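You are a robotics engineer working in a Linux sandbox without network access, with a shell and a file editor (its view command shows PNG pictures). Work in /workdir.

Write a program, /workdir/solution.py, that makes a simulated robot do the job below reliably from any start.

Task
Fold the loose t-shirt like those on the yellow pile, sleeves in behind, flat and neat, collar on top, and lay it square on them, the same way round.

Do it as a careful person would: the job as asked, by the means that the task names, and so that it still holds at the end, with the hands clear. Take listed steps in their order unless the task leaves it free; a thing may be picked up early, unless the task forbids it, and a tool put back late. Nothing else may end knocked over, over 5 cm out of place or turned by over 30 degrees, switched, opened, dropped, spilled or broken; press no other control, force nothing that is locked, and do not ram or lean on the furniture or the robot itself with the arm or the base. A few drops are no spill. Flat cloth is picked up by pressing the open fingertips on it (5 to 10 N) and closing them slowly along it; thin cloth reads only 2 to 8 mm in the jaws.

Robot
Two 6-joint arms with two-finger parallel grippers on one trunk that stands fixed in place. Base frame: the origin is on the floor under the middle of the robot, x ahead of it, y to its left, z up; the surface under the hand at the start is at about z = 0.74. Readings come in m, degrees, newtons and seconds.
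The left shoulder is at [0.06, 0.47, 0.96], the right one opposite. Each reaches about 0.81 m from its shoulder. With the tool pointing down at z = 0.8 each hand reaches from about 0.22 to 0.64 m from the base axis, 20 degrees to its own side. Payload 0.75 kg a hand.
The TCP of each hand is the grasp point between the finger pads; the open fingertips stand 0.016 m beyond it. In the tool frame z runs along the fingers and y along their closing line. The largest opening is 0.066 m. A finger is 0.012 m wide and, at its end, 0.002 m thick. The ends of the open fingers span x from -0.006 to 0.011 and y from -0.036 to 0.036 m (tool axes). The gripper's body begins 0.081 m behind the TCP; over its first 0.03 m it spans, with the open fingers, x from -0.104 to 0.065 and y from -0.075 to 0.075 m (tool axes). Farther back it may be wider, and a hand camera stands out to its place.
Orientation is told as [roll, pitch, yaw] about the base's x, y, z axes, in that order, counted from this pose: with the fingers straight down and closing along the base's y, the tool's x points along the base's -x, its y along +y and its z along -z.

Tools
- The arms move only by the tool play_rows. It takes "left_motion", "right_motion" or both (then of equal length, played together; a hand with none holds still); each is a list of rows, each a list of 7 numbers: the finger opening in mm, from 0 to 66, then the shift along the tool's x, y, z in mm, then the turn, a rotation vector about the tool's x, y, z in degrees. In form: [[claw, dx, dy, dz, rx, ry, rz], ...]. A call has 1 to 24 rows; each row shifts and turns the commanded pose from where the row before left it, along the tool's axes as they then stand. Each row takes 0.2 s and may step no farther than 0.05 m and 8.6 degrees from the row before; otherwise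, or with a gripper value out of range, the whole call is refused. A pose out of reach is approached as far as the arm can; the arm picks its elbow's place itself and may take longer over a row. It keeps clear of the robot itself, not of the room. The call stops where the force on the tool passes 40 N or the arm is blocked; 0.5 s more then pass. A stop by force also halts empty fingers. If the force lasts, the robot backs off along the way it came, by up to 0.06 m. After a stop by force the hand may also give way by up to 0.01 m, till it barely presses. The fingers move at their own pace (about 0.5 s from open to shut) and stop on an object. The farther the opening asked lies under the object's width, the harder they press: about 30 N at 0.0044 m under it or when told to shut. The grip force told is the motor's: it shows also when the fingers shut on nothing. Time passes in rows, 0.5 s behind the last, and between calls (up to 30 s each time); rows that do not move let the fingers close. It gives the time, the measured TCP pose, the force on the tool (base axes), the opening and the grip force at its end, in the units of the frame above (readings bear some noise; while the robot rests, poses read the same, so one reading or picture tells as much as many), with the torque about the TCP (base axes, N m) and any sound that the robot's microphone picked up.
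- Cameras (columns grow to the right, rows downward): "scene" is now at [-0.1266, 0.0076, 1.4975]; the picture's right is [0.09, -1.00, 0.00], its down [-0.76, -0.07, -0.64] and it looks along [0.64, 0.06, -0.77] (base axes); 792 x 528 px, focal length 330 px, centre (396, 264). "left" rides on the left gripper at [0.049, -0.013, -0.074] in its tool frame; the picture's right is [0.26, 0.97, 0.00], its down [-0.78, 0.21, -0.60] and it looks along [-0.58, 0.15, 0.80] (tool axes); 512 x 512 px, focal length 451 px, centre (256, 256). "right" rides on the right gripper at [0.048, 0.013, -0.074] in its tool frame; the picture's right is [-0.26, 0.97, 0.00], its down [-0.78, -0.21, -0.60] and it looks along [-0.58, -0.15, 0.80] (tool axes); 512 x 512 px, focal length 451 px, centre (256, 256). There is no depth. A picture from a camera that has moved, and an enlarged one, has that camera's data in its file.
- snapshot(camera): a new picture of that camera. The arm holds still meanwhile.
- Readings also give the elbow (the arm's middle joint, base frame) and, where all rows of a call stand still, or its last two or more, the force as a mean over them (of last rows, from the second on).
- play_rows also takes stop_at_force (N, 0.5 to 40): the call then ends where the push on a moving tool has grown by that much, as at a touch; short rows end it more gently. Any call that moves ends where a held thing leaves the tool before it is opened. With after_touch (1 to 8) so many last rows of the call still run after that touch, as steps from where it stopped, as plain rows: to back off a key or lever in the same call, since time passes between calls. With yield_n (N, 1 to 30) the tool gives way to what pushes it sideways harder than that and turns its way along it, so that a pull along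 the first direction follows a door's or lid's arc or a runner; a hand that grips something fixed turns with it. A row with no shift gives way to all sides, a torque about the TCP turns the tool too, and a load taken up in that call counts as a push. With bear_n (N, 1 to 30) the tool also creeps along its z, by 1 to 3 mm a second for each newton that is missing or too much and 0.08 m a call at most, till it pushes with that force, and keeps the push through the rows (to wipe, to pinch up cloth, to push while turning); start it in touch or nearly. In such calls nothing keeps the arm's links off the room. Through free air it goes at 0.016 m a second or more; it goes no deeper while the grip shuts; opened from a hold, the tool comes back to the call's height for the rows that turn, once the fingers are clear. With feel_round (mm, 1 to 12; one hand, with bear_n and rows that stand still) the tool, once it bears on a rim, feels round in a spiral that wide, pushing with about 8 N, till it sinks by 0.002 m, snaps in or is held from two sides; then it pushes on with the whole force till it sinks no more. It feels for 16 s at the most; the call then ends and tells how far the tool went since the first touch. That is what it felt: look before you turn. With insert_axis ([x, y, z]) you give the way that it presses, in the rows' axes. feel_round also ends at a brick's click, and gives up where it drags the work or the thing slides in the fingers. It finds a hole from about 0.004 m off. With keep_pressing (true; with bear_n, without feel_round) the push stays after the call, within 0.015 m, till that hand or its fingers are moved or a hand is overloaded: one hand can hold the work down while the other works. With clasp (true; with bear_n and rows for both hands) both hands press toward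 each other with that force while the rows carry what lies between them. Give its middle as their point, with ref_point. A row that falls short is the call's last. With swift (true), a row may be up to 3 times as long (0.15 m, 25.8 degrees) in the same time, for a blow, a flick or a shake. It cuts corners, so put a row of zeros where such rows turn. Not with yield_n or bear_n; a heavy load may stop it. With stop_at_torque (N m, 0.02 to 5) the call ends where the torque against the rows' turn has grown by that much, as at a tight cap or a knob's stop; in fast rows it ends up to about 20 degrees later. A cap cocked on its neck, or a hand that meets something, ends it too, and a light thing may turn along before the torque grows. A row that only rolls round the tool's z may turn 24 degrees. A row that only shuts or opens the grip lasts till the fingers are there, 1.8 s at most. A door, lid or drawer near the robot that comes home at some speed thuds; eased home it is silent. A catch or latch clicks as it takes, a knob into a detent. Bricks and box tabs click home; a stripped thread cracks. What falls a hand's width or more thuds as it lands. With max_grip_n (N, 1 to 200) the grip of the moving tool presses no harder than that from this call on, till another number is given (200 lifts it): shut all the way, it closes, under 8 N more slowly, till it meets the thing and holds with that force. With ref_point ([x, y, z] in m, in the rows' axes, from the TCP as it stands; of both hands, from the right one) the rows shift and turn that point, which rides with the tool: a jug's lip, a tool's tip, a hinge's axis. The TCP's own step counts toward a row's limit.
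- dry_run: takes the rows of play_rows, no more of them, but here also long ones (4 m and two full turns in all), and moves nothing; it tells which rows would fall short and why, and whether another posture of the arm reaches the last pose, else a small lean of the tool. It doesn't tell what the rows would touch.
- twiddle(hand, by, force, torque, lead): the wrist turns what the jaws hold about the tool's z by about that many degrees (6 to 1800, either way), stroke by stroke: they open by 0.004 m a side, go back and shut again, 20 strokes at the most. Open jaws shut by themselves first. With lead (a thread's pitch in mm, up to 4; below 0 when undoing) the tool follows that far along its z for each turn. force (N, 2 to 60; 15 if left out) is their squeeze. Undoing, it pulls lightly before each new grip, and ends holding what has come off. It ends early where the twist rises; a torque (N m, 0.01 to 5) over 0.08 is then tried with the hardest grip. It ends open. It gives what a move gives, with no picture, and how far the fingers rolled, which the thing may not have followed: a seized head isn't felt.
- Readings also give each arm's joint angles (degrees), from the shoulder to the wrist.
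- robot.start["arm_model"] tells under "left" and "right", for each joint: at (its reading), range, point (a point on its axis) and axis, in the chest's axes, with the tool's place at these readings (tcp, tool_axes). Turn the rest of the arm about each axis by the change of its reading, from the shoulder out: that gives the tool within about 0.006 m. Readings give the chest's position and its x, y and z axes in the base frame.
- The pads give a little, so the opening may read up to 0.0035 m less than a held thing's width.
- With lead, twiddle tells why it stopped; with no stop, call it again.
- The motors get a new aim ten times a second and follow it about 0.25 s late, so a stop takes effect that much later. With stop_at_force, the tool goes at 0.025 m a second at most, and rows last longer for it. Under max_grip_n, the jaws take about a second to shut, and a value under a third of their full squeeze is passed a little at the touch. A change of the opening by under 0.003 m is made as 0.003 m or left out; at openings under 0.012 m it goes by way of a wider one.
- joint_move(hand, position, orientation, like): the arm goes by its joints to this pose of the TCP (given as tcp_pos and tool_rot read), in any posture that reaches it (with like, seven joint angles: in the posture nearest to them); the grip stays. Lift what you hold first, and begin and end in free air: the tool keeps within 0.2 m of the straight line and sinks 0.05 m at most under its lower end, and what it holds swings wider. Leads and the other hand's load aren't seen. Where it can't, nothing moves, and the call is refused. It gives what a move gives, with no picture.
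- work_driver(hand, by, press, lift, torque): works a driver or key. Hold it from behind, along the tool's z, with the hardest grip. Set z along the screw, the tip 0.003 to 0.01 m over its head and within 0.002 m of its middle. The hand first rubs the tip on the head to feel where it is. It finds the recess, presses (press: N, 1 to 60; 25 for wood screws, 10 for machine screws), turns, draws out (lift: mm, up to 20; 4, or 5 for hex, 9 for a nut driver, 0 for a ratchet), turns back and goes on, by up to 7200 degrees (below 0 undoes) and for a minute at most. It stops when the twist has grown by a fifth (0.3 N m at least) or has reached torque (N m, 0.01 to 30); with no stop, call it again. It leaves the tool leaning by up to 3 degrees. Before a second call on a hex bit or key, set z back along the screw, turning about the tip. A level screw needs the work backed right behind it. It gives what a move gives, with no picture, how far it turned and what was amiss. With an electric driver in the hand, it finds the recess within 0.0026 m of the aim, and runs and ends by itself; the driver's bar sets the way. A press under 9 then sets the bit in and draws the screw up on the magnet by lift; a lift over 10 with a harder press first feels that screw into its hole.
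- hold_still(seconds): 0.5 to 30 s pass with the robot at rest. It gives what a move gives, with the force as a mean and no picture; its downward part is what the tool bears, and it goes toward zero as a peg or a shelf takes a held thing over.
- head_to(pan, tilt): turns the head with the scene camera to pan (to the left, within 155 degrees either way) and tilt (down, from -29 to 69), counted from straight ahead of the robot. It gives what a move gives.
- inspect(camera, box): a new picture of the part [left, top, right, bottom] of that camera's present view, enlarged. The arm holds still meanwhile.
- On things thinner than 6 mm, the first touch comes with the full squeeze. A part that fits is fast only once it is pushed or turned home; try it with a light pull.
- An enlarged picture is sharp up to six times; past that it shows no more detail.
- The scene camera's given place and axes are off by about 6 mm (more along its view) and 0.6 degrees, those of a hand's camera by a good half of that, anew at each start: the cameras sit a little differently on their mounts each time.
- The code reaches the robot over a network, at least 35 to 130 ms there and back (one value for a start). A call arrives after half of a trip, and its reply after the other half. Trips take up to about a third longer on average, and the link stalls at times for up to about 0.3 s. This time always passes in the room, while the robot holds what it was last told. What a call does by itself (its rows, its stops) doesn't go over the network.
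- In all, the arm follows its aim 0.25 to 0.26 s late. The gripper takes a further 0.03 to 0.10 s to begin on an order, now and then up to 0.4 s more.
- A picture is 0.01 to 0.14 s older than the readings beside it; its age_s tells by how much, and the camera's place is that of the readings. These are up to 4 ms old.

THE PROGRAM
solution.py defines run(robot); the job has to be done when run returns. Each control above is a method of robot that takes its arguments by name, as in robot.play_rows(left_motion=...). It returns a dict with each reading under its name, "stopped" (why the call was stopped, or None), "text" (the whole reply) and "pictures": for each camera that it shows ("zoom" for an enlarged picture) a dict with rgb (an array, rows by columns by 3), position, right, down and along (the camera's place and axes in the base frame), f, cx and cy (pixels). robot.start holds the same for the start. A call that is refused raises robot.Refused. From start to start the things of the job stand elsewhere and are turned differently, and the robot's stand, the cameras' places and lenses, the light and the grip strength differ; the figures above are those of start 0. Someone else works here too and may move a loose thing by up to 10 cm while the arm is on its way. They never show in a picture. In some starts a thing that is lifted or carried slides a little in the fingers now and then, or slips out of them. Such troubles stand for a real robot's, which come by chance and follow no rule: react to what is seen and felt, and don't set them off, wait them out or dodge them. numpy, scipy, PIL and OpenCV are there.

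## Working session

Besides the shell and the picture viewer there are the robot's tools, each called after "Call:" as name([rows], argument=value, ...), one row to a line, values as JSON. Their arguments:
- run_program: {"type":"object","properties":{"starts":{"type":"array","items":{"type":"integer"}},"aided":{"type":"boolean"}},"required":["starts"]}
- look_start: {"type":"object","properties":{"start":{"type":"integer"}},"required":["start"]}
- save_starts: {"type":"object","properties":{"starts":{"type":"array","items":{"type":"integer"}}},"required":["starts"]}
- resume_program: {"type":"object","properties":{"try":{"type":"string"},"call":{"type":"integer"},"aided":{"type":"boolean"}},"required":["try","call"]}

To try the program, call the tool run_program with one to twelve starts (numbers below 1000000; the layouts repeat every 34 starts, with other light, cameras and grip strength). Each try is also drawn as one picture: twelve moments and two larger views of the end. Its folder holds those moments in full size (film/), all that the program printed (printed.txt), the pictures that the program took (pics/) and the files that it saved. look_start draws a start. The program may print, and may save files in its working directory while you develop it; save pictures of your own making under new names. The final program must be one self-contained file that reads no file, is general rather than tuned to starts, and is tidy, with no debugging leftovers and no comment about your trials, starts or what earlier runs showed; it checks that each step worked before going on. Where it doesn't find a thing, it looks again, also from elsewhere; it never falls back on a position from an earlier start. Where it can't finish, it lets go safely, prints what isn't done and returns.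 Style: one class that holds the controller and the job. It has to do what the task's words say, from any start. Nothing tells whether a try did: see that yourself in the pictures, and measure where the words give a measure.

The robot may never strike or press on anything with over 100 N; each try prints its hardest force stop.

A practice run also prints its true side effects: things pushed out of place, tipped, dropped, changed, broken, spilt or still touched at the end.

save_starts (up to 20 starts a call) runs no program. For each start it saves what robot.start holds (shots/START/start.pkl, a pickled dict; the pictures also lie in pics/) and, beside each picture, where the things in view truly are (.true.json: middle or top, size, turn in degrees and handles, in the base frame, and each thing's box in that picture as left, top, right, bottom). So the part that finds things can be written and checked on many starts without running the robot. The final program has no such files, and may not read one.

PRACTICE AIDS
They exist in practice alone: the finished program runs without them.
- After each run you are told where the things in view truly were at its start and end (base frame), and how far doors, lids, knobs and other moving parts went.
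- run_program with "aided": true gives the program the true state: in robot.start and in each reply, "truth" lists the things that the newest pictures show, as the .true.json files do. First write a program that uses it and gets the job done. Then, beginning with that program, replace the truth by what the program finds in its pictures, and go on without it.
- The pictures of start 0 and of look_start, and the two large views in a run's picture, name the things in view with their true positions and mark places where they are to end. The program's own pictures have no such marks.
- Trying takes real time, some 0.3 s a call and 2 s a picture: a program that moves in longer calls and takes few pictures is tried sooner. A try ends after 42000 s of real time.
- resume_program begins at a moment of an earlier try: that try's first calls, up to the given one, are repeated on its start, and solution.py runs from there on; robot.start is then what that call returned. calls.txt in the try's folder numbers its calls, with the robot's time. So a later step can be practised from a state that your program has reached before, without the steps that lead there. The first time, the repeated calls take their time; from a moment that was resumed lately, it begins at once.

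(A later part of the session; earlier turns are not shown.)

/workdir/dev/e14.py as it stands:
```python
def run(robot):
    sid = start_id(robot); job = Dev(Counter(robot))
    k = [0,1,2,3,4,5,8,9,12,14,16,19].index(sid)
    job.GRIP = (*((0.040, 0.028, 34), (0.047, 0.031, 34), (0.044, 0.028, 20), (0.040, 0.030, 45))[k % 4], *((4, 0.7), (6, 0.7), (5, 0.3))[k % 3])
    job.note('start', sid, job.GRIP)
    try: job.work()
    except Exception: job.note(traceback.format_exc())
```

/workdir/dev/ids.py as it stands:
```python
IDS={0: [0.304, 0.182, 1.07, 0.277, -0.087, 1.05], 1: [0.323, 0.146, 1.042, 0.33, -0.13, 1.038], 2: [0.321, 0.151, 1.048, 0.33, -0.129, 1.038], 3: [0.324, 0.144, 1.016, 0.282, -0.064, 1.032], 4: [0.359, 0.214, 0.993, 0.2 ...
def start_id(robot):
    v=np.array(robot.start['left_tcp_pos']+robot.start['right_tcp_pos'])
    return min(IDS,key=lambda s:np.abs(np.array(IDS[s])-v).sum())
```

```bash
cd /workdir/dev; wc -l core.py job.py devlog.py ids.py e14.py; cat core.py
```

```text
  358 core.py
  662 job.py
   40 devlog.py
    4 ids.py
    7 e14.py
 1071 total
"""Fold the loose t-shirt and lay it on the pile of folded ones."""
from dataclasses import dataclass
from itertools import permutations

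import cv2
import numpy as np
from scipy.optimize import least_squares
from scipy.spatial import cKDTree
from scipy.spatial.transform import Rotation

HANDS = ("left", "right")
SIDE = {"left": 1, "right": -1}
SHOULDER = {"left": np.array([0.06, 0.47, 0.96]), "right": np.array([0.06, -0.47, 0.96])}
UP = np.array([0.0, 0.0, 1.0])
DOWNWARD = np.diag([-1.0, 1.0, -1.0])   # tool axes with the fingers straight down
TIP = np.array([0.004, 0.0, 0.016])     # the fingertips' middle, in tool axes
TABLE = 0.741


# Geometry. A frame is (x, y, yaw) on the table; in it, u runs along the yaw and v to its left.

def heading(deg):
    return np.array([np.cos(np.radians(deg)), np.sin(np.radians(deg)), 0.0])


def spin(deg):
    c, s, _ = heading(deg)
    return np.array([[c, -s], [s, c]])


def unit(v):
    return v / np.linalg.norm(v)


def flat(p, height=0.0):
    return np.array([p[0], p[1], TABLE + height])


def place(frame, u, v, height=0.0):
    return flat(np.asarray(frame[:2]) + spin(frame[2]) @ [u, v], height)


def local(frame, points):
    return (np.asarray(points)[..., :2] - frame[:2]) @ spin(frame[2])


def curve(points, share):
    """A point of the Bezier curve with these control points."""
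    while len(points) > 1:
        points = [a + share * (b - a) for a, b in zip(points, points[1:])]
    return points[0]


def veer(frame, length, swing):
    """The frame after it has gone sideways, to its left, along an arc."""
    chord = length * np.sinc(swing / 360) * heading(frame[2] + 90 + swing / 2)
    return frame + chord + swing * UP


def first_arc(frame, goal):
    """Length and swing of the first of up to three gentle arcs that take a frame sideways to the goal."""
    count = min(int(np.hypot(*(goal - frame)[:2]) / 0.125) + 1, 3)

    def misfit(x):
        end, cramped = frame, []
        for length, bend in x.reshape(-1, 2):
            end = veer(end, length, 560 * bend * length)
            cramped.append(2 * max(0.18 - place(end, -0.04, -0.225)[0], 0))     # the pushing hand, by the trunk
        return np.r_[(end - goal) * [1, 1, 0.001], cramped, 0.002 * x[1::2], 0.1 * np.diff(x[::2])]

    length, bend = least_squares(misfit, [0.08, 0] * count, bounds=([0, -1] * count, [0.16, 1] * count)).x[:2]
    return length, 560 * bend * length


def turn(axis, deg):
    return Rotation.from_rotvec(unit(np.asarray(axis, float)) * np.radians(deg)).as_matrix()


def twist(a, b):
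    """The rotation vector, in a's axes, that takes orientation a to b."""
    return Rotation.from_matrix(a.T @ b).as_rotvec()


def blend(a, b, share):
    return a @ Rotation.from_rotvec(twist(a, b) * share).as_matrix()


def tool(yaw, lean=0.0):
    """Fingers down, closing across the yaw and leaning so that they point along it."""
    return turn(UP, yaw) @ turn([0, 1, 0], -lean) @ DOWNWARD


def away(hand, point):
    return unit(flat(point) - flat(SHOULDER[hand]))


def give(hand, point):
    """How far a hand is sent beyond what it touches to press on it lightly; a stretched arm is softer."""
    return np.interp(np.linalg.norm(flat(point) - flat(SHOULDER[hand])), [0.38, 0.68], [0.007, 0.013])


def reaches(hand, tip, axes):
    wrist = tip - axes @ TIP - 0.2 * axes[:, 2] - SHOULDER[hand]
    out, up = np.hypot(*wrist[:2]), wrist[2]
    if up > 0.156 * out:
        return np.hypot(out, up) < 0.595
    return out < 0.3 or np.hypot(out - 0.302, up - 0.047) < 0.293


def within_reach(hand, tip, axes):
    """The pose, leaned away from the shoulder as far as it takes to reach it, or else drawn in."""
    hinge = np.cross(tip - SHOULDER[hand], UP)
    while not reaches(hand, tip, axes) and -axes[2, 2] > np.cos(np.radians(57)):
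        axes = turn(hinge, 1) @ axes
    tries = (tip - back * away(hand, tip) for back in np.arange(0, 0.15, 0.003))
    return next((t for t in tries if reaches(hand, t, axes)), tip), axes


def level(hand, tip, yaw, least=0):
    """A tool with both fingertips at one height that leans along its yaw as far as it takes to reach."""
    way = 1 if least else np.sign((tip - SHOULDER[hand]) @ heading(yaw))
    tries = [tool(yaw, way * deg) for deg in range(least, 48)]
    return next((t for t in tries if reaches(hand, tip + 0.014 * away(hand, tip), t)), tries[-1])


# Pictures

def project(pic, points):
    d = np.asarray(points, float) - pic["position"]
    uv = np.stack([d @ pic["right"], d @ pic["down"]], -1) / (d @ pic["along"])[..., None]
    return pic["f"] * uv + [pic["cx"], pic["cy"]]


def ground(pic, uv, z):
    uv = (np.asarray(uv, float) - [pic["cx"], pic["cy"]]) / pic["f"]
    ray = pic["along"] + uv[..., :1] * pic["right"] + uv[..., 1:] * pic["down"]
    return pic["position"] + ray * (z - pic["position"][2]) / np.minimum(ray[..., 2:], -1e-3)


def colours(rgb):
    """Masks of yellow cloth and of the green table."""
    r, g, b = cv2.split(cv2.GaussianBlur(rgb.astype(np.float32), (0, 0), 1.0) + 1)
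    yellow = (b < 0.52 * r) & (b < 0.68 * g) & (g > 0.55 * r) & (g < 0.97 * r)
    green = (g > 1.12 * r) & (g > 0.95 * b)
    lit = np.maximum(r, g)
    bright = np.percentile(lit[yellow | green], 70) if (yellow | green).any() else 255
    return yellow & (lit > 0.4 * bright), green & (lit > 0.25 * bright)


def border(pic, z):
    """Points where cloth meets bare table, on the plane at height z."""
    k = np.ones((3, 3), np.uint8)
    yellow, green = (cv2.morphologyEx(m.astype(np.uint8), cv2.MORPH_OPEN, k, iterations=2)
                     for m in colours(pic["rgb"]))
    v, u = np.nonzero((yellow - cv2.erode(yellow, k)) & cv2.dilate(green, k, iterations=6))
    points = ground(pic, np.stack([u, v], -1), z)[:, :2]
    return points[np.unique(np.round(points / 0.002), axis=0, return_index=True)[1]]


def outlines(pic, without=None, cell=0.002):
    """The silhouettes of the yellow things on the table, the largest first; a known one can be left out."""
    origin = np.array([0.14, -0.5])
    x, y = np.meshgrid(np.arange(origin[0], 0.9, cell), np.arange(origin[1], 0.8, cell))
    uv = project(pic, np.stack([x, y, np.full_like(x, TABLE)], -1)).astype(np.float32)
    mask = cv2.remap(colours(pic["rgb"])[0].astype(np.float32), uv[..., 0], uv[..., 1], cv2.INTER_LINEAR)
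    mask = cv2.morphologyEx((mask > 0.5).astype(np.uint8), cv2.MORPH_CLOSE, np.ones((3, 3), np.uint8))
    if without is not None:
        for thickness in (cv2.FILLED, 5):
            cv2.drawContours(mask, [np.round((without - origin) / cell).astype(np.int32)], 0, 0, thickness)
    found = [c[:, 0] * cell + origin for c in cv2.findContours(mask, cv2.RETR_EXTERNAL, cv2.CHAIN_APPROX_NONE)[0]]
    return sorted((c for c in found if area(c) > 0.015), key=area, reverse=True)


def find_print(pic, centre, z, cell=0.002):
    """The middle of the print on a shirt's front near this place, or None."""
    steps = np.arange(-0.09, 0.09, cell)
    x, y = np.meshgrid(centre[0] + steps, centre[1] + steps)
    uv = project(pic, np.stack([x, y, np.full_like(x, z)], -1)).astype(np.float32)
    rgb = cv2.remap(pic["rgb"], uv[..., 0], uv[..., 1], cv2.INTER_LINEAR)
    yellow, green = colours(rgb)
    if yellow.mean() < 0.3:
        return None
    ink = ~yellow & ~green & (rgb.max(2) > 0.75 * np.median(rgb.max(2)[yellow]))
    ink = cv2.morphologyEx(ink.astype(np.uint8), cv2.MORPH_OPEN, np.ones((3, 3), np.uint8))
    _, _, stats, middles = cv2.connectedComponentsWithStats(ink)
    sizes = stats[1:, cv2.CC_STAT_AREA] * cell ** 2
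    if not len(sizes) or not 0.0005 < sizes.max() < 0.006:
        return None
    return centre[:2] + steps[0] + middles[1 + sizes.argmax()] * cell


def find_fold(pic, frame, mark, z):
    """The line u(v) of the shirt's edge below its print: where it meets a shadow or the table. Or None."""
    u, v = np.meshgrid(mark[0] - np.arange(0.04, 0.125, 0.001), mark[1] + np.r_[-60:-22:2, 22:60:2] / 1000)
    points = np.stack([u, v], -1) @ spin(frame[2]).T + frame[:2]
    uv = project(pic, np.dstack([points, np.full_like(u, z)])).astype(np.float32)
    red = cv2.remap(cv2.GaussianBlur(pic["rgb"][..., 0].astype(np.float32), (0, 0), 1.0), uv[..., 0], uv[..., 1],
                    cv2.INTER_LINEAR)
    drop = red[:, 4:] / np.maximum(red[:, :-4], 1)
    edges = (drop < 0.84) & (red[:, 4:] < 0.7 * np.median(red[:, :15], axis=1, keepdims=True))
    u, v = u[0, 2 + edges.argmax(1)][edges.any(1)], v[edges.any(1), 0]
    if len(u) < 20:
        return None
    line = fit_line(v, u)
    return line if (np.abs(np.polyval(line, v) - u) < 0.005).sum() >= 20 else None


def area(outline):
    return cv2.contourArea(outline.astype(np.float32))


def centroid(outline):
    m = cv2.moments(outline.astype(np.float32) * 1000)
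    return np.array([m["m10"], m["m01"]]) / m["m00"] / 1000


def distances(points, others):
    return cKDTree(others).query(points)[0]


def measure_shirt(outline):
    """The frame (hem's middle, toward the collar) and the measures of a shirt that lies open."""
    middle = centroid(outline)
    tree = cKDTree(outline - middle)

    def lopsided(yaw):
        mirrored = ((outline[::3] - middle) @ spin(yaw) * [1, -1]) @ spin(yaw).T
        return np.minimum(tree.query(mirrored)[0], 0.03).mean()

    yaw = min(np.arange(0, 180, 2.0), key=lopsided)
    yaw = min(np.arange(yaw - 2, yaw + 2, 0.25), key=lopsided)
    uv = (outline - middle) @ spin(yaw)
    if uv[np.argmax(np.abs(uv[:, 1])), 0] < 0:
        yaw, uv = yaw - 180, -uv
    hem = np.median(uv[(uv[:, 0] < 0) & (np.abs(uv[:, 1]) < 0.1), 0])
    uv = uv - [hem, 0]
    length = uv[:, 0].max()
    half = np.median(np.abs(uv[np.abs(uv[:, 0] / length - 0.28) < 0.18, 1]))
    cuff = np.mean([uv[np.argmax(s * uv[:, 1] + 0.25 * uv[:, 0])] * [1, s] for s in (1, -1)], 0)
    frame = np.r_[middle + spin(yaw) @ [hem, 0], yaw]
    return frame, dict(outline=uv, length=length, half=half, cuff=cuff, lopsided=lopsided(yaw))


def register(model, points, about, span, swing=6.0, tol=0.004):
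    """The shift and the turn about a point that lay the model on the points, and the gaps that are left."""
    tree, seen = cKDTree(model - about), points - about

    def gaps(x):
        return tree.query((seen - x[:2]) @ spin(x[2]))[0]

    def cost(x):
        return np.minimum(gaps(x), 2 * tol).mean()

    grid = np.arange(-span, span + 1e-6, 0.004)
    starts = (np.array([x, y, a]) for x in grid for y in grid for a in np.arange(-swing, swing + 0.1, 6.0))
    best = min(starts, key=lambda x: cost(x) + 0.01 * np.hypot(*x[:2]))
    steps = np.array([[3, 0, 0], [0, 3, 0], [0, 0, 3000], [2, 2, 0], [2, -2, 0]]) / 1000
    for scale in (1, 0.5, 0.25, 0.12):
        for _ in range(10):
            better = min([best, *(best + scale * steps), *(best - scale * steps)], key=cost)
            if better is best:
                break
            best = better
    return best[:2], best[2], gaps(best)


def fit_line(a, b):
    line = np.array([0.0, np.median(b)])
    for tol in (0.03, 0.015, 0.008, 0.004):
        line = np.polyfit(a, b, 1, w=1 / (1 + ((b - np.polyval(line, a)) / tol) ** 2))
    return line


def fit_corners(outline, yaw):
    """Corners (back left, back right, front right, front left) and yaw of a four-sided outline."""
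    middle = centroid(outline)
    for _ in range(2):
        uv = (outline - middle) @ spin(yaw)
        low, high = np.percentile(uv, [4, 96], axis=0)
        n = (2 * uv - low - high) / (high - low)
        sides = [fit_line(*uv[(s * n[:, 1] > 0.3) & (np.abs(n[:, 0]) < 0.78)].T) for s in (1, -1)]
        ends = [fit_line(*uv[(s * n[:, 0] > 0.3) & (np.abs(n[:, 1]) < 0.7)].T[::-1]) for s in (-1, 1)]
        corners = []
        for side, end in ((sides[0], ends[0]), (sides[1], ends[0]), (sides[1], ends[1]), (sides[0], ends[1])):
            u = (end[0] * side[1] + end[1]) / (1 - end[0] * side[0])
            corners.append(middle + spin(yaw) @ [u, np.polyval(side, u)])
        yaw += np.degrees(np.arctan((sides[0][0] + sides[1][0]) / 2))
    return np.array(corners), yaw


def box_gaps(eye, outline, frame, size):
    """How far the outline's points lie outside the silhouette of a box on the table."""
    length, width, height = size
    foot = np.array([place(frame, u * length, v * width)[:2] for u in (-0.5, 0.5) for v in (-0.5, 0.5)])
    top = eye[:2] + (foot - eye[:2]) * (eye[2] - TABLE) / (eye[2] - TABLE - height)
    points = np.vstack([foot, top])
    hull = points[cv2.convexHull(points.astype(np.float32), returnPoints=False)[:, 0]]
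    edges = np.roll(hull, -1, 0) - hull
    normals = edges[:, ::-1] * [1, -1] / np.linalg.norm(edges, axis=1)[:, None]
    return (outline @ normals.T - (hull * normals).sum(1)).max(1)


def fit_box(eye, outline, size=None, about=0.0):
    """The frame, with a yaw about this one, and the size of the box whose silhouette is the outline."""
    middle = centroid(outline)
    guess = np.array([0.19, 0.17, 0.063] if size is None else size)
    trust = 2.0 if size is None else 30.0
    normals = (np.roll(outline, -5, 0) - np.roll(outline, 5, 0))[:, ::-1] * [1, -1]
    normals *= np.sign(((outline - middle) * normals).sum(1, keepdims=True))
    foot = normals @ unit(eye[:2] - middle) > 0.2 * np.linalg.norm(normals, axis=1)
    weights = np.where(foot, 1.0, 0.3)

    def misfit(x):
        return np.r_[(weights * box_gaps(eye, outline, x[:3] * [1, 1, 300], x[3:]))[::2], (x[3:] - guess) * trust]

    fits = [least_squares(misfit, np.r_[middle, yaw / 300, guess], loss="soft_l1", f_scale=0.003)
            for yaw in (-60, -20, 20, 60)]
    best = min(fits, key=lambda fit: fit.cost)
    (x, y, yaw), size = best.x[:3] * [1, 1, 300], best.x[3:]
    if size[0] < size[1]:
        yaw, size = yaw + 90, size[[1, 0, 2]]
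    return np.array([x, y, (yaw - about + 45) % 90 - 45 + about]), size


def mount_error(pic, tip, axes, gap):
    """How far right and down a hand camera sits off its stated place, by where the fingertips show."""
    r, g, b = cv2.split(cv2.GaussianBlur(pic["rgb"].astype(np.float32), (0, 0), 1.2))
    tint = np.maximum(r, g) - np.minimum(r, b)
    corners = np.array([tip + axes @ [0.007, s * gap / 2, 0.0] for s in (-1, 1)])
    offsets = []
    for uv, way in zip(project(pic, corners), ([0.6, -0.8], [-0.6, -0.8])):
        left, top = np.maximum(uv.astype(int) - 45, 0)
        patch = tint[top:top + 90, left:left + 90]
        if not patch.size:
            return None
        low, middle, high = np.percentile(patch, [2, 45, 80])
        finger = (patch < low + 0.4 * (high - low)).astype(np.uint8)
        finger = np.argwhere(cv2.morphologyEx(finger, cv2.MORPH_OPEN, np.ones((3, 3), np.uint8)))[:, ::-1]
        if len(finger) < 50 or middle < low + 0.6 * (high - low):
            return None
        offsets.append(finger[np.argmax(finger @ way)] + [left, top] - uv)
    if np.linalg.norm(offsets[0] - offsets[1]) > 20 or np.abs(offsets).max() > 43:
        return None
    return -np.mean(offsets, 0) * ((tip - pic["position"]) @ pic["along"]) / pic["f"]


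def find_tips(pic, tip, axes):
    """How far ahead of their reading, the way they lean, the head camera shows the fingertips; or None."""
    way = unit(axes[:, 2] * [1, 1, 0])
    ahead, aside = np.meshgrid(np.arange(-0.04, 0.035, 0.001), np.arange(-0.05, 0.05, 0.001))
    uv = project(pic, tip + ahead[..., None] * way + aside[..., None] * np.cross(UP, way)).astype(np.float32)
    smooth = cv2.GaussianBlur(pic["rgb"].astype(np.float32), (0, 0), 0.8)
    r, g, b = cv2.split(cv2.remap(smooth, uv[..., 0], uv[..., 1], cv2.INTER_LINEAR))
    lit = np.maximum(r, g)
    grey = (lit - np.minimum(r, b) < 0.22 * lit + 4) & (lit < 0.6 * np.percentile(lit, 70))
    labels = cv2.connectedComponents(cv2.morphologyEx(grey.astype(np.uint8), cv2.MORPH_OPEN, np.ones((5, 5))))[1]
    fingers = np.isin(labels, np.setdiff1d(labels[:, 0], 0))
    return ahead[fingers].max() if fingers.any() and not fingers[:, -5:].any() else None
```

```bash
cd /workdir/dev; cat job.py
```

```text
class Unfinished(Exception):
    """The job cannot be finished."""


class Setback(Exception):
    """A step went wrong, but may be tried again."""


@dataclass
class Bite:
    """A pinch at the cloth's edge: one finger on the cloth, the other on the table beside it."""
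    edge: np.ndarray        # the point of the outline that is taken
    out: float              # heading from the cloth over that point
    yaw: float              # of the tool
    lean: int = 0           # of the tool, at the least
    depth: float = 0.030    # of the inner finger inside the edge
    width: float = 0.038    # of the opening
    top: float = 0.0        # height of the cloth's layers
    dip: float = 0.0        # of the outer finger, to get down beside them
    scoop: float = 0.0      # 0 if both fingers close, 1 if the inner one stays where it is
    shift: np.ndarray = None

    @property
    def inner(self):
        return self.edge - self.depth * heading(self.out)

    @property
    def middle(self):
        return self.inner + self.width / 2 * heading(self.out)


class ShirtFolder:
    """Folds the shirt on the table and lays it on its pile.

    Only one hand reaches the pile where it stands, so it is drawn to the middle of the table to take the
    shirt, and then put back.
    """

    PARK = {"left": (np.array([0.28, 0.49, 1.045]), tool(-30), 38),
            "right": (np.array([0.30, -0.30, 1.035]), tool(30), 38)}
    VIEWS = ((15, 50), (0, 56), (30, 45))   # of the head: pan, tilt
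    HELD = 0.0008                           # the least opening with cloth in the jaws
    DIPS = (0, 2, 4, -1, 3, 6)              # added to a bite's dip after so many misses
    PRINT = np.array([-0.021, 0.003])       # where the print of a folded shirt lies, from its middle
    GRIP = (0.040, 0.028, 34, 3.5, 0.7)  # dev

    def __init__(self, robot):
        self.robot = robot
        self.reading = robot.start
        self.goal = {hand: (*self.pose(hand), 1000 * min(self.gap(hand), 0.066)) for hand in HANDS}
        self.trail = []                                         # the way the held cloth has come
        self.misses = dict.fromkeys(HANDS, 0)                   # empty pinches in the present step
        self.mounts = {hand: [] for hand in HANDS}              # errors of the hand cameras' places
        self.offset = {hand: np.zeros(3) for hand in HANDS}     # from the head camera's places to the hands'
        self.window = self.pic = None                           # the head camera's picture of the table
        self.seen = []                                          # silhouettes of the shirt and of the pile
        self.shirt = self.outline = self.yaw = None             # its measures when open, and how it lies now
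        self.pile = self.size = self.home = None
        self.stacked = False

    # Arms

    def pose(self, hand):
        """The place of the fingertips' middle and the tool's axes, as read."""
        axes = Rotation.from_euler("xyz", self.reading[f"{hand}_tool_rot"], degrees=True).as_matrix() @ DOWNWARD
        return self.reading[f"{hand}_tcp_pos"] + axes @ TIP, axes

    def gap(self, hand):
        return self.reading[f"{hand}_finger_gap"]

    def move(self, stations, step=0.046):
        """Go through stations of {hand: (tip, axes, opening in mm)}; False if the robot stopped early."""
        path, last = [], self.goal
        for station in stations:
            station = {hand: (*within_reach(hand, tip, axes), gap) for hand, (tip, axes, gap) in station.items()}
            count = max(max(np.linalg.norm(tip - last[hand][0]) / step,
                            np.degrees(np.linalg.norm(twist(last[hand][1], axes))) / 8.5)
                        for hand, (tip, axes, _) in station.items())
            for share in np.linspace(0, 1, int(count) + 2)[1:]:
                path.append({hand: (last[hand][0] + share * (tip - last[hand][0]), blend(last[hand][1], axes, share),
                                    last[hand][2] + share * (gap - last[hand][2]))
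                             for hand, (tip, axes, gap) in station.items()})
            last = station
        return all(self.play(path[i:i + 24]) for i in range(0, len(path), 24))

    def play(self, path):
        motions, goal = {}, dict(self.goal)
        for hand in path[0]:
            rows = motions[f"{hand}_motion"] = []
            for tip, axes, gap in (row[hand] for row in path):
                old_tip, old_axes, _ = goal[hand]
                shift = old_axes.T @ (tip - axes @ TIP - old_tip) + TIP
                rows.append(np.r_[np.clip(gap, 0, 66), 1000 * shift, np.degrees(twist(old_axes, axes))].tolist())
                goal[hand] = tip, axes, gap
        self.reading, self.goal = self.robot.play_rows(**motions), goal
        stopped = self.reading["stopped"] or "now the measured" in self.reading["text"]
        if stopped:
            for hand in path[0]:
                self.goal[hand] = *self.pose(hand), self.goal[hand][2]
        return not stopped

    def park(self):
        """Lift the hands straight up, and take them out of the view."""
        for _ in range(3):
            lifted = {hand: (np.r_[tip[:2], max(tip[2], min(tip[2] + 0.06, TABLE + 0.14))], axes, gap)
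                      for hand, (tip, axes, gap) in self.goal.items()}
            self.move([lifted, self.PARK])
            if all(np.linalg.norm(self.pose(hand)[0] - self.PARK[hand][0]) < 0.02 for hand in HANDS):
                return
            self.goal = {hand: (*self.pose(hand), self.goal[hand][2]) for hand in HANDS}

    # Eyes

    def face(self, pan, tilt):
        self.robot.head_to(pan=pan, tilt=tilt)
        pic = self.robot.snapshot(camera="scene")["pictures"]["scene"]
        uv = project(pic, [flat((x, y)) for x in (0.2, 0.8) for y in (-0.34, 0.62)])
        size = np.array(pic["rgb"].shape[1::-1]) - 1
        self.window = np.clip([uv.min(0), uv.max(0)], 0, size).astype(int).ravel().tolist()

    def table_picture(self):
        return self.robot.inspect(camera="scene", box=self.window)["pictures"]["zoom"]

    def hand_picture(self, hand):
        pic = dict(self.robot.snapshot(camera=hand)["pictures"][hand])
        error = mount_error(pic, *self.pose(hand), self.gap(hand)) if self.gap(hand) > 0.02 else None
        if error is not None:
            self.mounts[hand].append(error)
        if self.mounts[hand]:
            right, down = np.median(self.mounts[hand], 0)
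            pic["position"] = pic["position"] + right * pic["right"] + down * pic["down"]
        return pic

    def tell_apart(self):
        """The silhouettes of the shirt and of the pile; one of them is still where it was."""
        found = outlines(self.pic)[:2]
        if self.stacked:
            return found[:1] * 2
        if len(found) == 1 and self.seen:
            still = max(self.seen, key=lambda old: (distances(old, found[0]) < 0.005).mean())
            found = [still, *outlines(self.pic, still)[:1]]
        if len(found) < 2:
            return []
        return min(permutations(found), key=lambda pair: min(
            (np.linalg.norm(centroid(new) - centroid(old)) for new, old in zip(pair, self.seen)), default=0))

    def look(self, height=0.003):
        """Clear the view, and find the pile and the outline of the shirt, whose edge lies at this height."""
        self.park()
        for view in (None, *self.VIEWS) if self.window else self.VIEWS:
            if view:
                self.face(*view)
            self.pic = self.table_picture()
            seen = self.tell_apart()
            if seen:
                break
        else:
            raise Unfinished("the shirt and its pile are not both in sight")
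        self.seen = seen
        self.trace(height)
        self.pile, size = fit_box(self.pic["position"], seen[1], self.size, 0.0 if self.pile is None else self.pile[2])
        self.note("pile", self.pile, size)
        if self.size is None:
            self.size = size

    def trace(self, height):
        eye = self.pic["position"]
        self.outline = eye[:2] + (self.seen[0] - eye[:2]) * (1 - height / (eye[2] - TABLE))

    def check_unmoved(self):
        """With the hands about to touch down, see that things still lie as in the last look."""
        pic = self.table_picture()
        now = border(pic, TABLE)
        now = now[distances(now, np.vstack(self.seen)) < 0.11]
        self.note("moved", (distances(now, border(self.pic, TABLE)) > 0.01).sum(), len(now))
        if (distances(now, border(self.pic, TABLE)) > 0.01).sum() > 80:
            raise Setback("things keep being moved")
        return pic

    def find_open(self, folded=0):
        """The frame of the shirt (hem's middle, toward the collar) that lies open, or with one side folded."""
        self.look()
        if self.shirt is None:
            frame, self.shirt = measure_shirt(self.outline)
            return frame
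        model = self.shirt["outline"].copy()
        if folded:
            model[:, 1] = folded * np.minimum(folded * model[:, 1], self.half_width(model[:, 0]))
        about = centroid(self.outline)
        origin = about - spin(self.yaw) @ centroid(model)
        points = origin + model[folded * model[:, 1] <= 0] @ spin(self.yaw).T
        shift, angle, gaps = register(self.outline, points[::4], about, 0.024, 30, 0.0075)
        self.note("track", shift, round(angle, 1), round((gaps < 0.012).mean(), 2))
        if (gaps < 0.015).mean() < 0.35:
            raise Setback("the shirt does not lie flat")
        return np.r_[(origin - about - shift) @ spin(angle) + about, self.yaw - angle]

    def find_folded(self, height, lengths):
        """The frame of the middle of the folded shirt, whose length must lie within these limits."""
        self.look(height)
        corners, yaw = fit_corners(self.outline, self.yaw)
        frame = np.r_[corners.mean(0), yaw]
        self.note("folded", frame, 1000 * local(frame, corners).ravel())
        if not lengths[0] < np.ptp(local(frame, corners)[:, 0]) / self.shirt["length"] < lengths[1]:
            raise Setback("the shirt has not taken the shape that it should")
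        return frame

    def find_strip(self):
        return self.find_folded(0.005, (0.75, 1.2))

    def find_packet(self):
        return self.find_folded(0.012, (0.35, 0.68))

    def corner(self, point, out):
        """The point of the outline near a place that stands out farthest along a heading."""
        near = self.outline[np.linalg.norm(self.outline - point[:2], axis=1) < 0.045]
        if not len(near):
            raise Setback("the shirt's edge is not where it should be")
        ahead = near @ heading(out)[:2]
        return flat(near[ahead > ahead.max() - 0.002].mean(0))

    def end_point(self, frame, v):
        """The point of the folded shirt's lower end that lies this far off its axis."""
        uv = local(frame, self.outline)
        u = uv[(np.abs(uv[:, 1] - v) < 0.007) & (uv[:, 0] < 0), 0]
        if not len(u):
            raise Setback("the folded shirt is too narrow")
        return place(frame, np.median(u), v)

    def aim(self, hand, bite, above):
        """Set the bite by where the hand's own camera sees the cloth's edge.

        That camera is unsure along the way that it looks, so there the picture from above is asked.
        """
        points = border(self.hand_picture(hand), TABLE + 0.002 + bite.top / 4) - bite.shift[:2]
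        points = points[np.linalg.norm(points - bite.edge[:2], axis=1) < 0.065]
        shift = np.zeros(3)
        if len(points) >= 25:
            seen, _, gaps = register(self.outline, points, bite.edge[:2], 0.028)
            self.note("aim", hand, len(points), 1000 * seen, 1000 * (bite.shift[:2] + seen), round((gaps < 0.004).mean(), 2))
            shift[:2] = seen * ((gaps < 0.004).mean() > 0.6)
        if bite.lean:
            way, ahead = heading(bite.yaw), find_tips(above, *self.pose(hand))
            wanted = 0.3 * shift @ way if ahead is None else 0.003 - ahead - bite.shift @ way
            shift += (wanted - shift @ way) * way
            self.note("tips", hand, ahead, 1000 * (bite.shift + shift))
        bite.shift = bite.shift + shift

    # Handling cloth

    def slide(self, frame, goal, spots, top, route):
        """Press on the cloth at spots {hand: (u, v, tool's yaw)} and take its frame to the goal.

        In a large turn, the route's points (x, y, yaw) bend the way that the spots' middle takes.
        """
        centre = np.mean([spot[:2] for spot in spots.values()], 0)
        start, end = (np.r_[place(f, *centre)[:2], f[2]] for f in (frame, goal))
        points = [start, *np.array(route if abs(goal[2] - frame[2]) > 45 else ()), end]

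        def station(share, height):
            now = curve(points, share)
            poses = {}
            for hand, (u, v, yaw) in spots.items():
                arm = np.array([u, v]) - centre
                arm *= 1 + 0.008 * min(1, 3 * share) / max(np.linalg.norm(arm), 0.01)   # keeps the cloth taut
                poses[hand] = place(now, *arm, height), tool(now[2] + yaw), 30 if len(spots) > 1 else 64
            return poses

        way = np.abs(np.diff(points, axis=0)).sum(0)
        shares = np.linspace(0, 1, int(max(np.hypot(*way[:2]) / 0.022, way[2] / 6, 3)) + 2)
        self.move([station(0, top + 0.06), station(0, top + 0.02)])
        for hand in spots:
            if not self.mounts[hand]:
                self.hand_picture(hand)
        self.check_unmoved()
        self.move([station(0, top + 0.004), station(0, -0.008)] + [station(share, -0.008) for share in shares]
                  + [station(1, height) for height in (-0.008, top + 0.02, top + 0.06)])
        reached = min(shares, key=lambda share: sum(np.linalg.norm(twist(axes, self.goal[hand][1]))
                                                    for hand, (_, axes, _) in station(share, 0).items()))
        self.yaw = curve(points, reached)[2]

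    def bring(self, find, goal, slack, spots, top=0.0, route=()):
        """Slide the cloth until it lies within slack (x, y, yaw) of the goal, as the hands reckon places."""
        for attempt in range(4):
            frame = find()
            self.yaw = frame[2]
            felt = frame + np.mean([self.offset[hand] for hand in spots], 0)
            self.note("bring", felt - goal)
            if (np.abs(felt - goal) < np.multiply(slack, 1 + attempt / 6)).all():
                return frame
            if attempt < 3:
                self.slide(felt, np.array(goal), spots, top, route)
        raise Setback("the shirt does not slide to where the hands can work on it")

    def shut(self, bites, press):
        """Close the fingers slowly while they bear on the cloth; False if the robot stopped early."""
        rows = [{} for _ in range(int(max(1000 * self.gap(hand) - 9 for hand in bites) / 5) + 3)]
        for hand, bite in bites.items():
            (tip, axes, gap), at = self.goal[hand], self.pose(hand)[0]
            tip = np.r_[tip[:2], at[2] - press * give(hand, at)]
< truncated lines 303-395 >
... None
        at = np.array([0.36, 0.02])
        self.note("rest", len(resting), 1000 * shift, round(angle, 1), fold.sum(), round(u[fold].max(), 2))
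        return side * np.polyval(fit_line(u[fold], v[fold]), at) - self.half_width(at)

    def fold_side(self, frame, side):
        """Fold one side over with its sleeve. The collar lies to the left."""
        yaw, inward = frame[2], heading(frame[2] - 90 * side)
        cuff, hem = place(frame, *(self.shirt["cuff"] * [1, side])), place(frame, 0, self.shirt["half"] * side)
        bites = {"left": Bite(self.corner(cuff, yaw + 76 * side), yaw + 76 * side, yaw - 180 - 14 * side),
                 "right": Bite(self.corner(hem, yaw + 135 * side), yaw + 135 * side, yaw + 45 * side)}
        ends = {"left": (turn(heading(yaw), 18 * side) @ tool(yaw - 180 + 14 * side), 0.035, 0.046),
                "right": (tool(yaw - 30 * side), 0.024, 0.010)}
        self.pinch(bites)
        stations = [{} for _ in range(14)]
        for hand, (axes, height, slack) in ends.items():
            u, v = local(frame, bites[hand].inner)
            start, travel = flat(self.pose(hand)[0]), 2 * (abs(v) - self.half_width(u)) - slack
            for station, share in zip(stations, np.linspace(0, 1, len(stations) + 1)[1:]):
                along = travel * (share + (1 - np.cos(np.pi * share)) / 2) / 2
                up = 0.45 * travel * np.sin(np.pi * share) + 0.003 + share * (height - 0.003)
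                station[hand] = start + along * inward + up * UP, blend(self.goal[hand][1], axes, share), 0
        self.carry(stations, commit=5)
        for _ in range(5):
            excess = self.excess_width(frame, side)
            self.note("excess", None if excess is None else 1000 * excess)
            if excess is None or excess.max() < 0.003:
                break
            pulls = dict(zip(HANDS, np.clip(1.8 * excess, 0, 0.025)))
            self.move([{hand: (tip + pulls[hand] * inward, axes, 0) for hand, (tip, axes, _) in self.goal.items()}], 0.01)
        self.release(0.008, [yaw - 90 * side] * 2)
        self.look()
        widest = (side * local(frame, self.outline)[:, 1]).max()
        self.note("widest", widest)
        if widest > self.shirt["half"] + 0.02:
            raise Setback("a side of the shirt does not stay folded")

    def fold_first_side(self):
        frame = self.bring(self.find_open, (0.526, -0.19, 90), (0.016, 0.035, 6),
                           {"left": (0.33, 0.09, -92), "right": (0.11, -0.09, -2)},
                           route=[(0.48, -0.03, 40), (0.57, 0.10, 118)])
        self.fold_side(frame, 1)

    def fold_second_side(self):
        frame = self.bring(lambda: self.find_open(1), (0.34, -0.18, 90), (0.018, 0.035, 6),
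                           {"left": (0.395, 0.01, -150), "right": (0.07, 0.0, -30)}, 0.008)
        self.fold_side(frame, -1)

    def fold_in_half(self):
        """Turn the shirt so that its hem is near, and lay its lower half over the sleeves."""
        frame = self.bring(self.find_strip, (0.495, 0.0, 0), (0.015, 0.03, 7),
                           {"left": (0.08, 0.0, -45), "right": (-0.152, 0.0, 90)}, 0.015, [(0.44, 0.0, 40)])
        bites = {hand: Bite(self.end_point(frame, 0.06 * s), frame[2] + 180, frame[2] - 90 * s, 37, 0.027, 0.036, 0.006, 0.5)
                 for hand, s in SIDE.items()}
        first = np.mean([local(frame, bite.middle)[0] for bite in bites.values()])
        collar = local(frame, self.outline)[:, 0].max()
        self.pinch(bites)
        axes = {hand: self.goal[hand][1] for hand in HANDS}

        def station(u, height, aside=0.0):
            return {hand: (place(frame, u, 0.065 * s + aside, height) + bites[hand].shift, axes[hand], 0)
                    for hand, s in SIDE.items()}

        def extent(height):
            """Where the cloth on the table begins and ends along its axis, and how far off it the shoulders lie."""
            u, v = local(frame, border(self.table_picture(), TABLE + height)).T
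            ends = u[(np.abs(v) < 0.07) & (u > first) & (u < collar + 0.02)]
            if len(ends) < 30:
                return None
            sides = [v[(np.abs(s * v - 0.09) < 0.04) & (np.abs(ends.max() - u - 0.07) < 0.035)] for s in (1, -1)]
            aside = np.mean([np.median(side) for side in sides]) if min(map(len, sides)) > 5 else 0.0
            return *np.percentile(ends, [4, 99]), aside

        self.carry([station(first + 0.02 * share, 0.2 * share) for share in np.linspace(0.1, 1, 10)])
        seen = extent(0.004)
        self.note("drawn", collar, seen)
        collar, aside = (collar - 0.09, 0.0) if seen is None else seen[1:]
        last = collar - 0.07
        path = [(last - 0.19 * (1 - np.sin(a)), 0.04 + 0.135 * np.cos(a)) for a in np.radians(np.linspace(15, 90, 11))]
        path = [*np.linspace((first + 0.02, 0.2), path[0], 5)[1:-1], *path]
        self.carry([station(*point, aside) for point in path], 0.034, commit=5)
        for _ in range(2):
            seen = extent(0.012)
            self.note("length", seen, None if seen is None else collar - seen[0])
            excess = 0.0 if seen is None else collar - seen[0] - 0.515 * self.shirt["length"]
            if excess < 0.003:
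                break
            last += min(1.8 * excess, 0.02)
            self.move([station(last, 0.04, aside)], 0.01)
        self.release(0.022, [frame[2]] * 2, 32)
        self.find_packet()

    def turn_round(self):
        """Turn the folded shirt so that its fold is far, and take it to the right of the middle."""
        return self.bring(self.find_packet, (0.435, -0.125, 180), (0.015, 0.02, 7), {"right": (-0.01, 0.0, -112)}, 0.025,
                          [(0.42, -0.06, 0)])

    # Stacking

    def draw_pile(self, goal):
        """Press on the pile and draw it to the goal, keeping to the near side of the table."""
        start, end = (frame + self.offset["left"] for frame in (self.pile, goal))
        via = (start + end) / 2
        if abs(start[1] - end[1]) > 0.15:
            via[0] = min(via[0], min(start[0], end[0]) + 0.02)

        def station(share, height):
            at = curve([start, via, end], share)
            return {"left": (flat(at, height), tool(at[2] - via[2]), 62)}

        height = self.size[2] + 0.016
        self.move([station(0, height + 0.06), station(0, height + 0.016), station(0, height + 0.008)])
        self.check_unmoved()
        self.home = self.pile if self.home is None else self.home
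        for height in np.arange(height, 0.0, -0.007):
            before = self.pose("left")[0][2]
            if not self.move([station(0, height)]) or before - self.pose("left")[0][2] < 0.003:
                break
        top = self.pose("left")[0][2] - TABLE
        self.note("top", top, height)
        shares = np.linspace(0, 1, int(max(np.linalg.norm((end - start)[:2]) / 0.022, abs(end - start)[2] / 4)) + 3)
        self.move([station(share, top - 0.01) for share in (0, shares[1] / 3, *shares[1:], 1)]
                  + [station(1, top + height) for height in (0.03, 0.08)])

    def bring_pile(self, goal, slack):
        """Draw the pile until it stands within slack (x, y, yaw) of the goal."""
        for attempt in range(4):
            self.note("bring pile", self.pile - goal)
            if (np.abs(self.pile - goal) < np.multiply(slack, 1 + attempt / 3)).all():
                return
            if attempt < 3:
                self.draw_pile(goal)
                self.look()
        raise Setback("the pile does not slide to its place")

    def take_packet(self, frame):
        """Pinch the corners of the open end, shoulders and hem together, and lift them a little."""
        du, dv, diag, dip, scoop = self.GRIP
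        self.trace(0.005)
        near, bites = local(frame, self.outline)[:, 0].min(), {}
        for hand, s in SIDE.items():
            corner = self.corner(place(frame, near + 0.025, 0.09 * s), frame[2] + 125 * s)
            u, v = local(frame, corner)
            self.note("corner", hand, round(1000 * (u - near)), round(1000 * v))
            out, depth = frame[2] + 180 - diag * s, np.hypot(du, dv)
            edge = place(frame, u + du, v - dv * s) + depth * heading(out)
            bites[hand] = Bite(edge, out, frame[2] - (90 + diag) * s, 37, depth, depth + 0.01, 0.016, dip, scoop)
        self.pinch(bites)
        self.carry([{hand: (flat(tip, 0.11) + 0.02 * heading(frame[2]), axes, 0)
                     for hand, (tip, axes, _) in self.goal.items()}], 0.02)
        held = np.mean([self.pose(hand)[0] for hand in HANDS], 0)
        u, v = local(np.r_[held[:2], frame[2]], border(self.table_picture(), held[2])).T
        u = u[(np.abs(v) < 0.115) & (np.abs(u + 0.075) < 0.125)]
        self.shots(HANDS, "lifted")  # dev
        self.note("lift check", len(u), len(u) and round(1000 * np.percentile(u, 3)))
        if len(u) > 10 and np.percentile(u, 3) < -0.085:
            for hand in HANDS:
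                self.misses[hand] += 1
            raise Setback("the fingers get the hem without the shoulders")
        return bites

    def lay_on_pile(self):
        """Take the folded shirt by its open end, and lay it, front up, on the pile beside it."""
        frame = self.turn_round() - [0, 0, 180]
        before = centroid(self.seen[0])
        self.bring_pile(np.array([0.40, frame[1] + 0.305, -12]), (0.015, 0.015, 7))
        if np.linalg.norm(centroid(self.seen[0]) - before) > 0.008:
            raise Setback("things keep being moved")
        pile, top = self.pile, self.size[2]
        bites = self.take_packet(frame)
        held = [bite.middle - bite.scoop * (bite.width - 0.009) / 2 * heading(bite.out) for bite in bites.values()]
        grip, half = np.r_[np.mean(held, 0)[:2], frame[2]], np.linalg.norm(held[0] - held[1]) / 2

        def station(at, u, height, yaw=65):
            return {hand: (place(at, u, half * s, height) + bites[hand].shift, tool(at[2] - yaw * s, 41), 0)
                    for hand, s in SIDE.items()}

        self.carry([station(grip, 0.02, 0.2, 105), station(grip, 0.0, 0.27, 85)], 0.03)
        self.shot("hang")  # dev
        self.carry([station(pile, -0.135, 0.27), station(pile, -0.135, top + 0.15)], 0.03)
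        self.shot("hang")  # dev
        u, low = 0.025, top + 0.03
        self.move([station(pile, *point) for point in (
            (-0.085, top + 0.13), (-0.038, top + 0.11), (0.0, top + 0.082), (0.018, top + 0.055), (u, low))], 0.018)
        for _ in range(3):
            mark = find_print(self.table_picture(), pile, TABLE + top + 0.03)
            short = 0.05 - u if mark is None else (self.PRINT - local(pile, mark))[0]
            self.note("short", None if mark is None else 1000 * local(pile, mark), "u", 1000 * u, 1000 * short)
            u += np.clip(short, 0, 0.03)
            self.move([station(pile, u, low)], 0.008)
            if short < 0.008:
                break
        self.shot("last")  # dev
        self.release(0.03, [pile[2] + 25, pile[2] - 25], 40)
        self.stacked, self.size = True, self.size + [0.0, 0.0, 0.025]

    def check_stack(self):
        self.look()
        mark = find_print(self.pic, self.pile, TABLE + self.size[2])
        gaps = box_gaps(self.pic["position"], self.seen[1], self.pile, self.size)
        self.note("stack", None if mark is None else 1000 * local(self.pile, mark), 1000 * np.percentile(gaps, [0, 50, 95, 100]))
        if mark is None or np.linalg.norm(local(self.pile, mark) - self.PRINT) > 0.03 or gaps.max() > 0.045:
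            raise Unfinished("it has not come to lie square there")

    def push_pile(self, hand, length, swing, error):
        """Push the pile along an arc with the fingertips, low on its right side. Returns where it should end."""
        contact = np.clip(0.0056 * np.radians(swing) / length, -0.04, 0.04)

        def station(share, back, height):
            frame = veer(self.pile, share * length, share * swing)
            tip = place(frame, contact, -self.size[1] / 2 - 0.004 - error[0] - back, height) + self.offset[hand]
            return {hand: (tip, tool(frame[2] + 90 - error[1], 35), 62)}

        shares = np.linspace(0, 1, int(length / 0.016) + 3)
        while hand == "right" and len(shares) > 3 and not reaches(hand, *station(shares[-1], 0, 0.006)[hand][:2]):
            shares = shares[:-1]
        self.move([station(0, 0.033, 0.2), station(0, 0.033, 0.05)])
        self.check_unmoved()
        self.move([station(0, *pose) for pose in ((0.033, 0.028), (0.031, 0.016), (0.027, 0.01), (0.016, 0.007))]
                  + [station(share, 0, 0.006) for share in shares]
                  + [station(shares[-1], *pose) for pose in ((0, 0.006), (0.028, 0.02), (0.035, 0.2))])
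        return veer(self.pile, shares[-1] * length, shares[-1] * swing)

    def put_pile_back(self):
        """With the shirt on it, the pile is pushed from the side, so that the shirt is not creased."""
        if self.home is None:
            return
        self.look()
        errors = {hand: np.zeros(2) for hand in HANDS}      # by how much a push ends ahead, and turned
        for _ in range(6 * self.stacked):
            length, swing = first_arc(self.pile, self.home)
            self.note("push", self.pile - self.home, round(length, 3), round(swing, 1))
            if length < 0.01:
                break
            begin = place(self.pile, 0, -self.size[1] / 2 - 0.03), tool(self.pile[2] + 90, 35)
            hand = "right" if reaches("right", *begin) and not reaches("left", *begin) else "left"
            self.pile = planned = self.push_pile(hand, length, swing, errors[hand])
            self.look()
            errors[hand] += np.clip([local(planned, self.pile)[1], self.pile[2] - planned[2]], [-0.02, -8], [0.02, 8])
            self.note("pushed", hand, 1000 * local(planned, self.pile), round(self.pile[2] - planned[2], 1), errors[hand])
        self.bring_pile(self.home, (0.028, 0.028, 15) if self.stacked else (0.008, 0.008, 3))

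    # The job

    def insist(self, step):
        """Do a step; after a setback, begin it anew with a fresh look."""
        self.misses = dict.fromkeys(HANDS, 0)
        for attempt in range(4):
            try:
                return step()
            except (Setback, self.robot.Refused) as setback:
                self.note("SETBACK", setback)
                self.let_go()
                if attempt == 3:
                    raise Unfinished(setback)

    def work(self):
        jobs = {"the shirt is not folded and on its pile":
                (self.fold_first_side, self.fold_second_side, self.fold_in_half, self.lay_on_pile,
                 self.check_stack),
                "the pile is not back in its place": (self.put_pile_back,)}
        for failure, steps in jobs.items():
            try:
                for step in steps:
                    self.insist(step)
            except Unfinished as reason:
                print(f"Not done: {failure}, as {reason}.")
        self.park()
```

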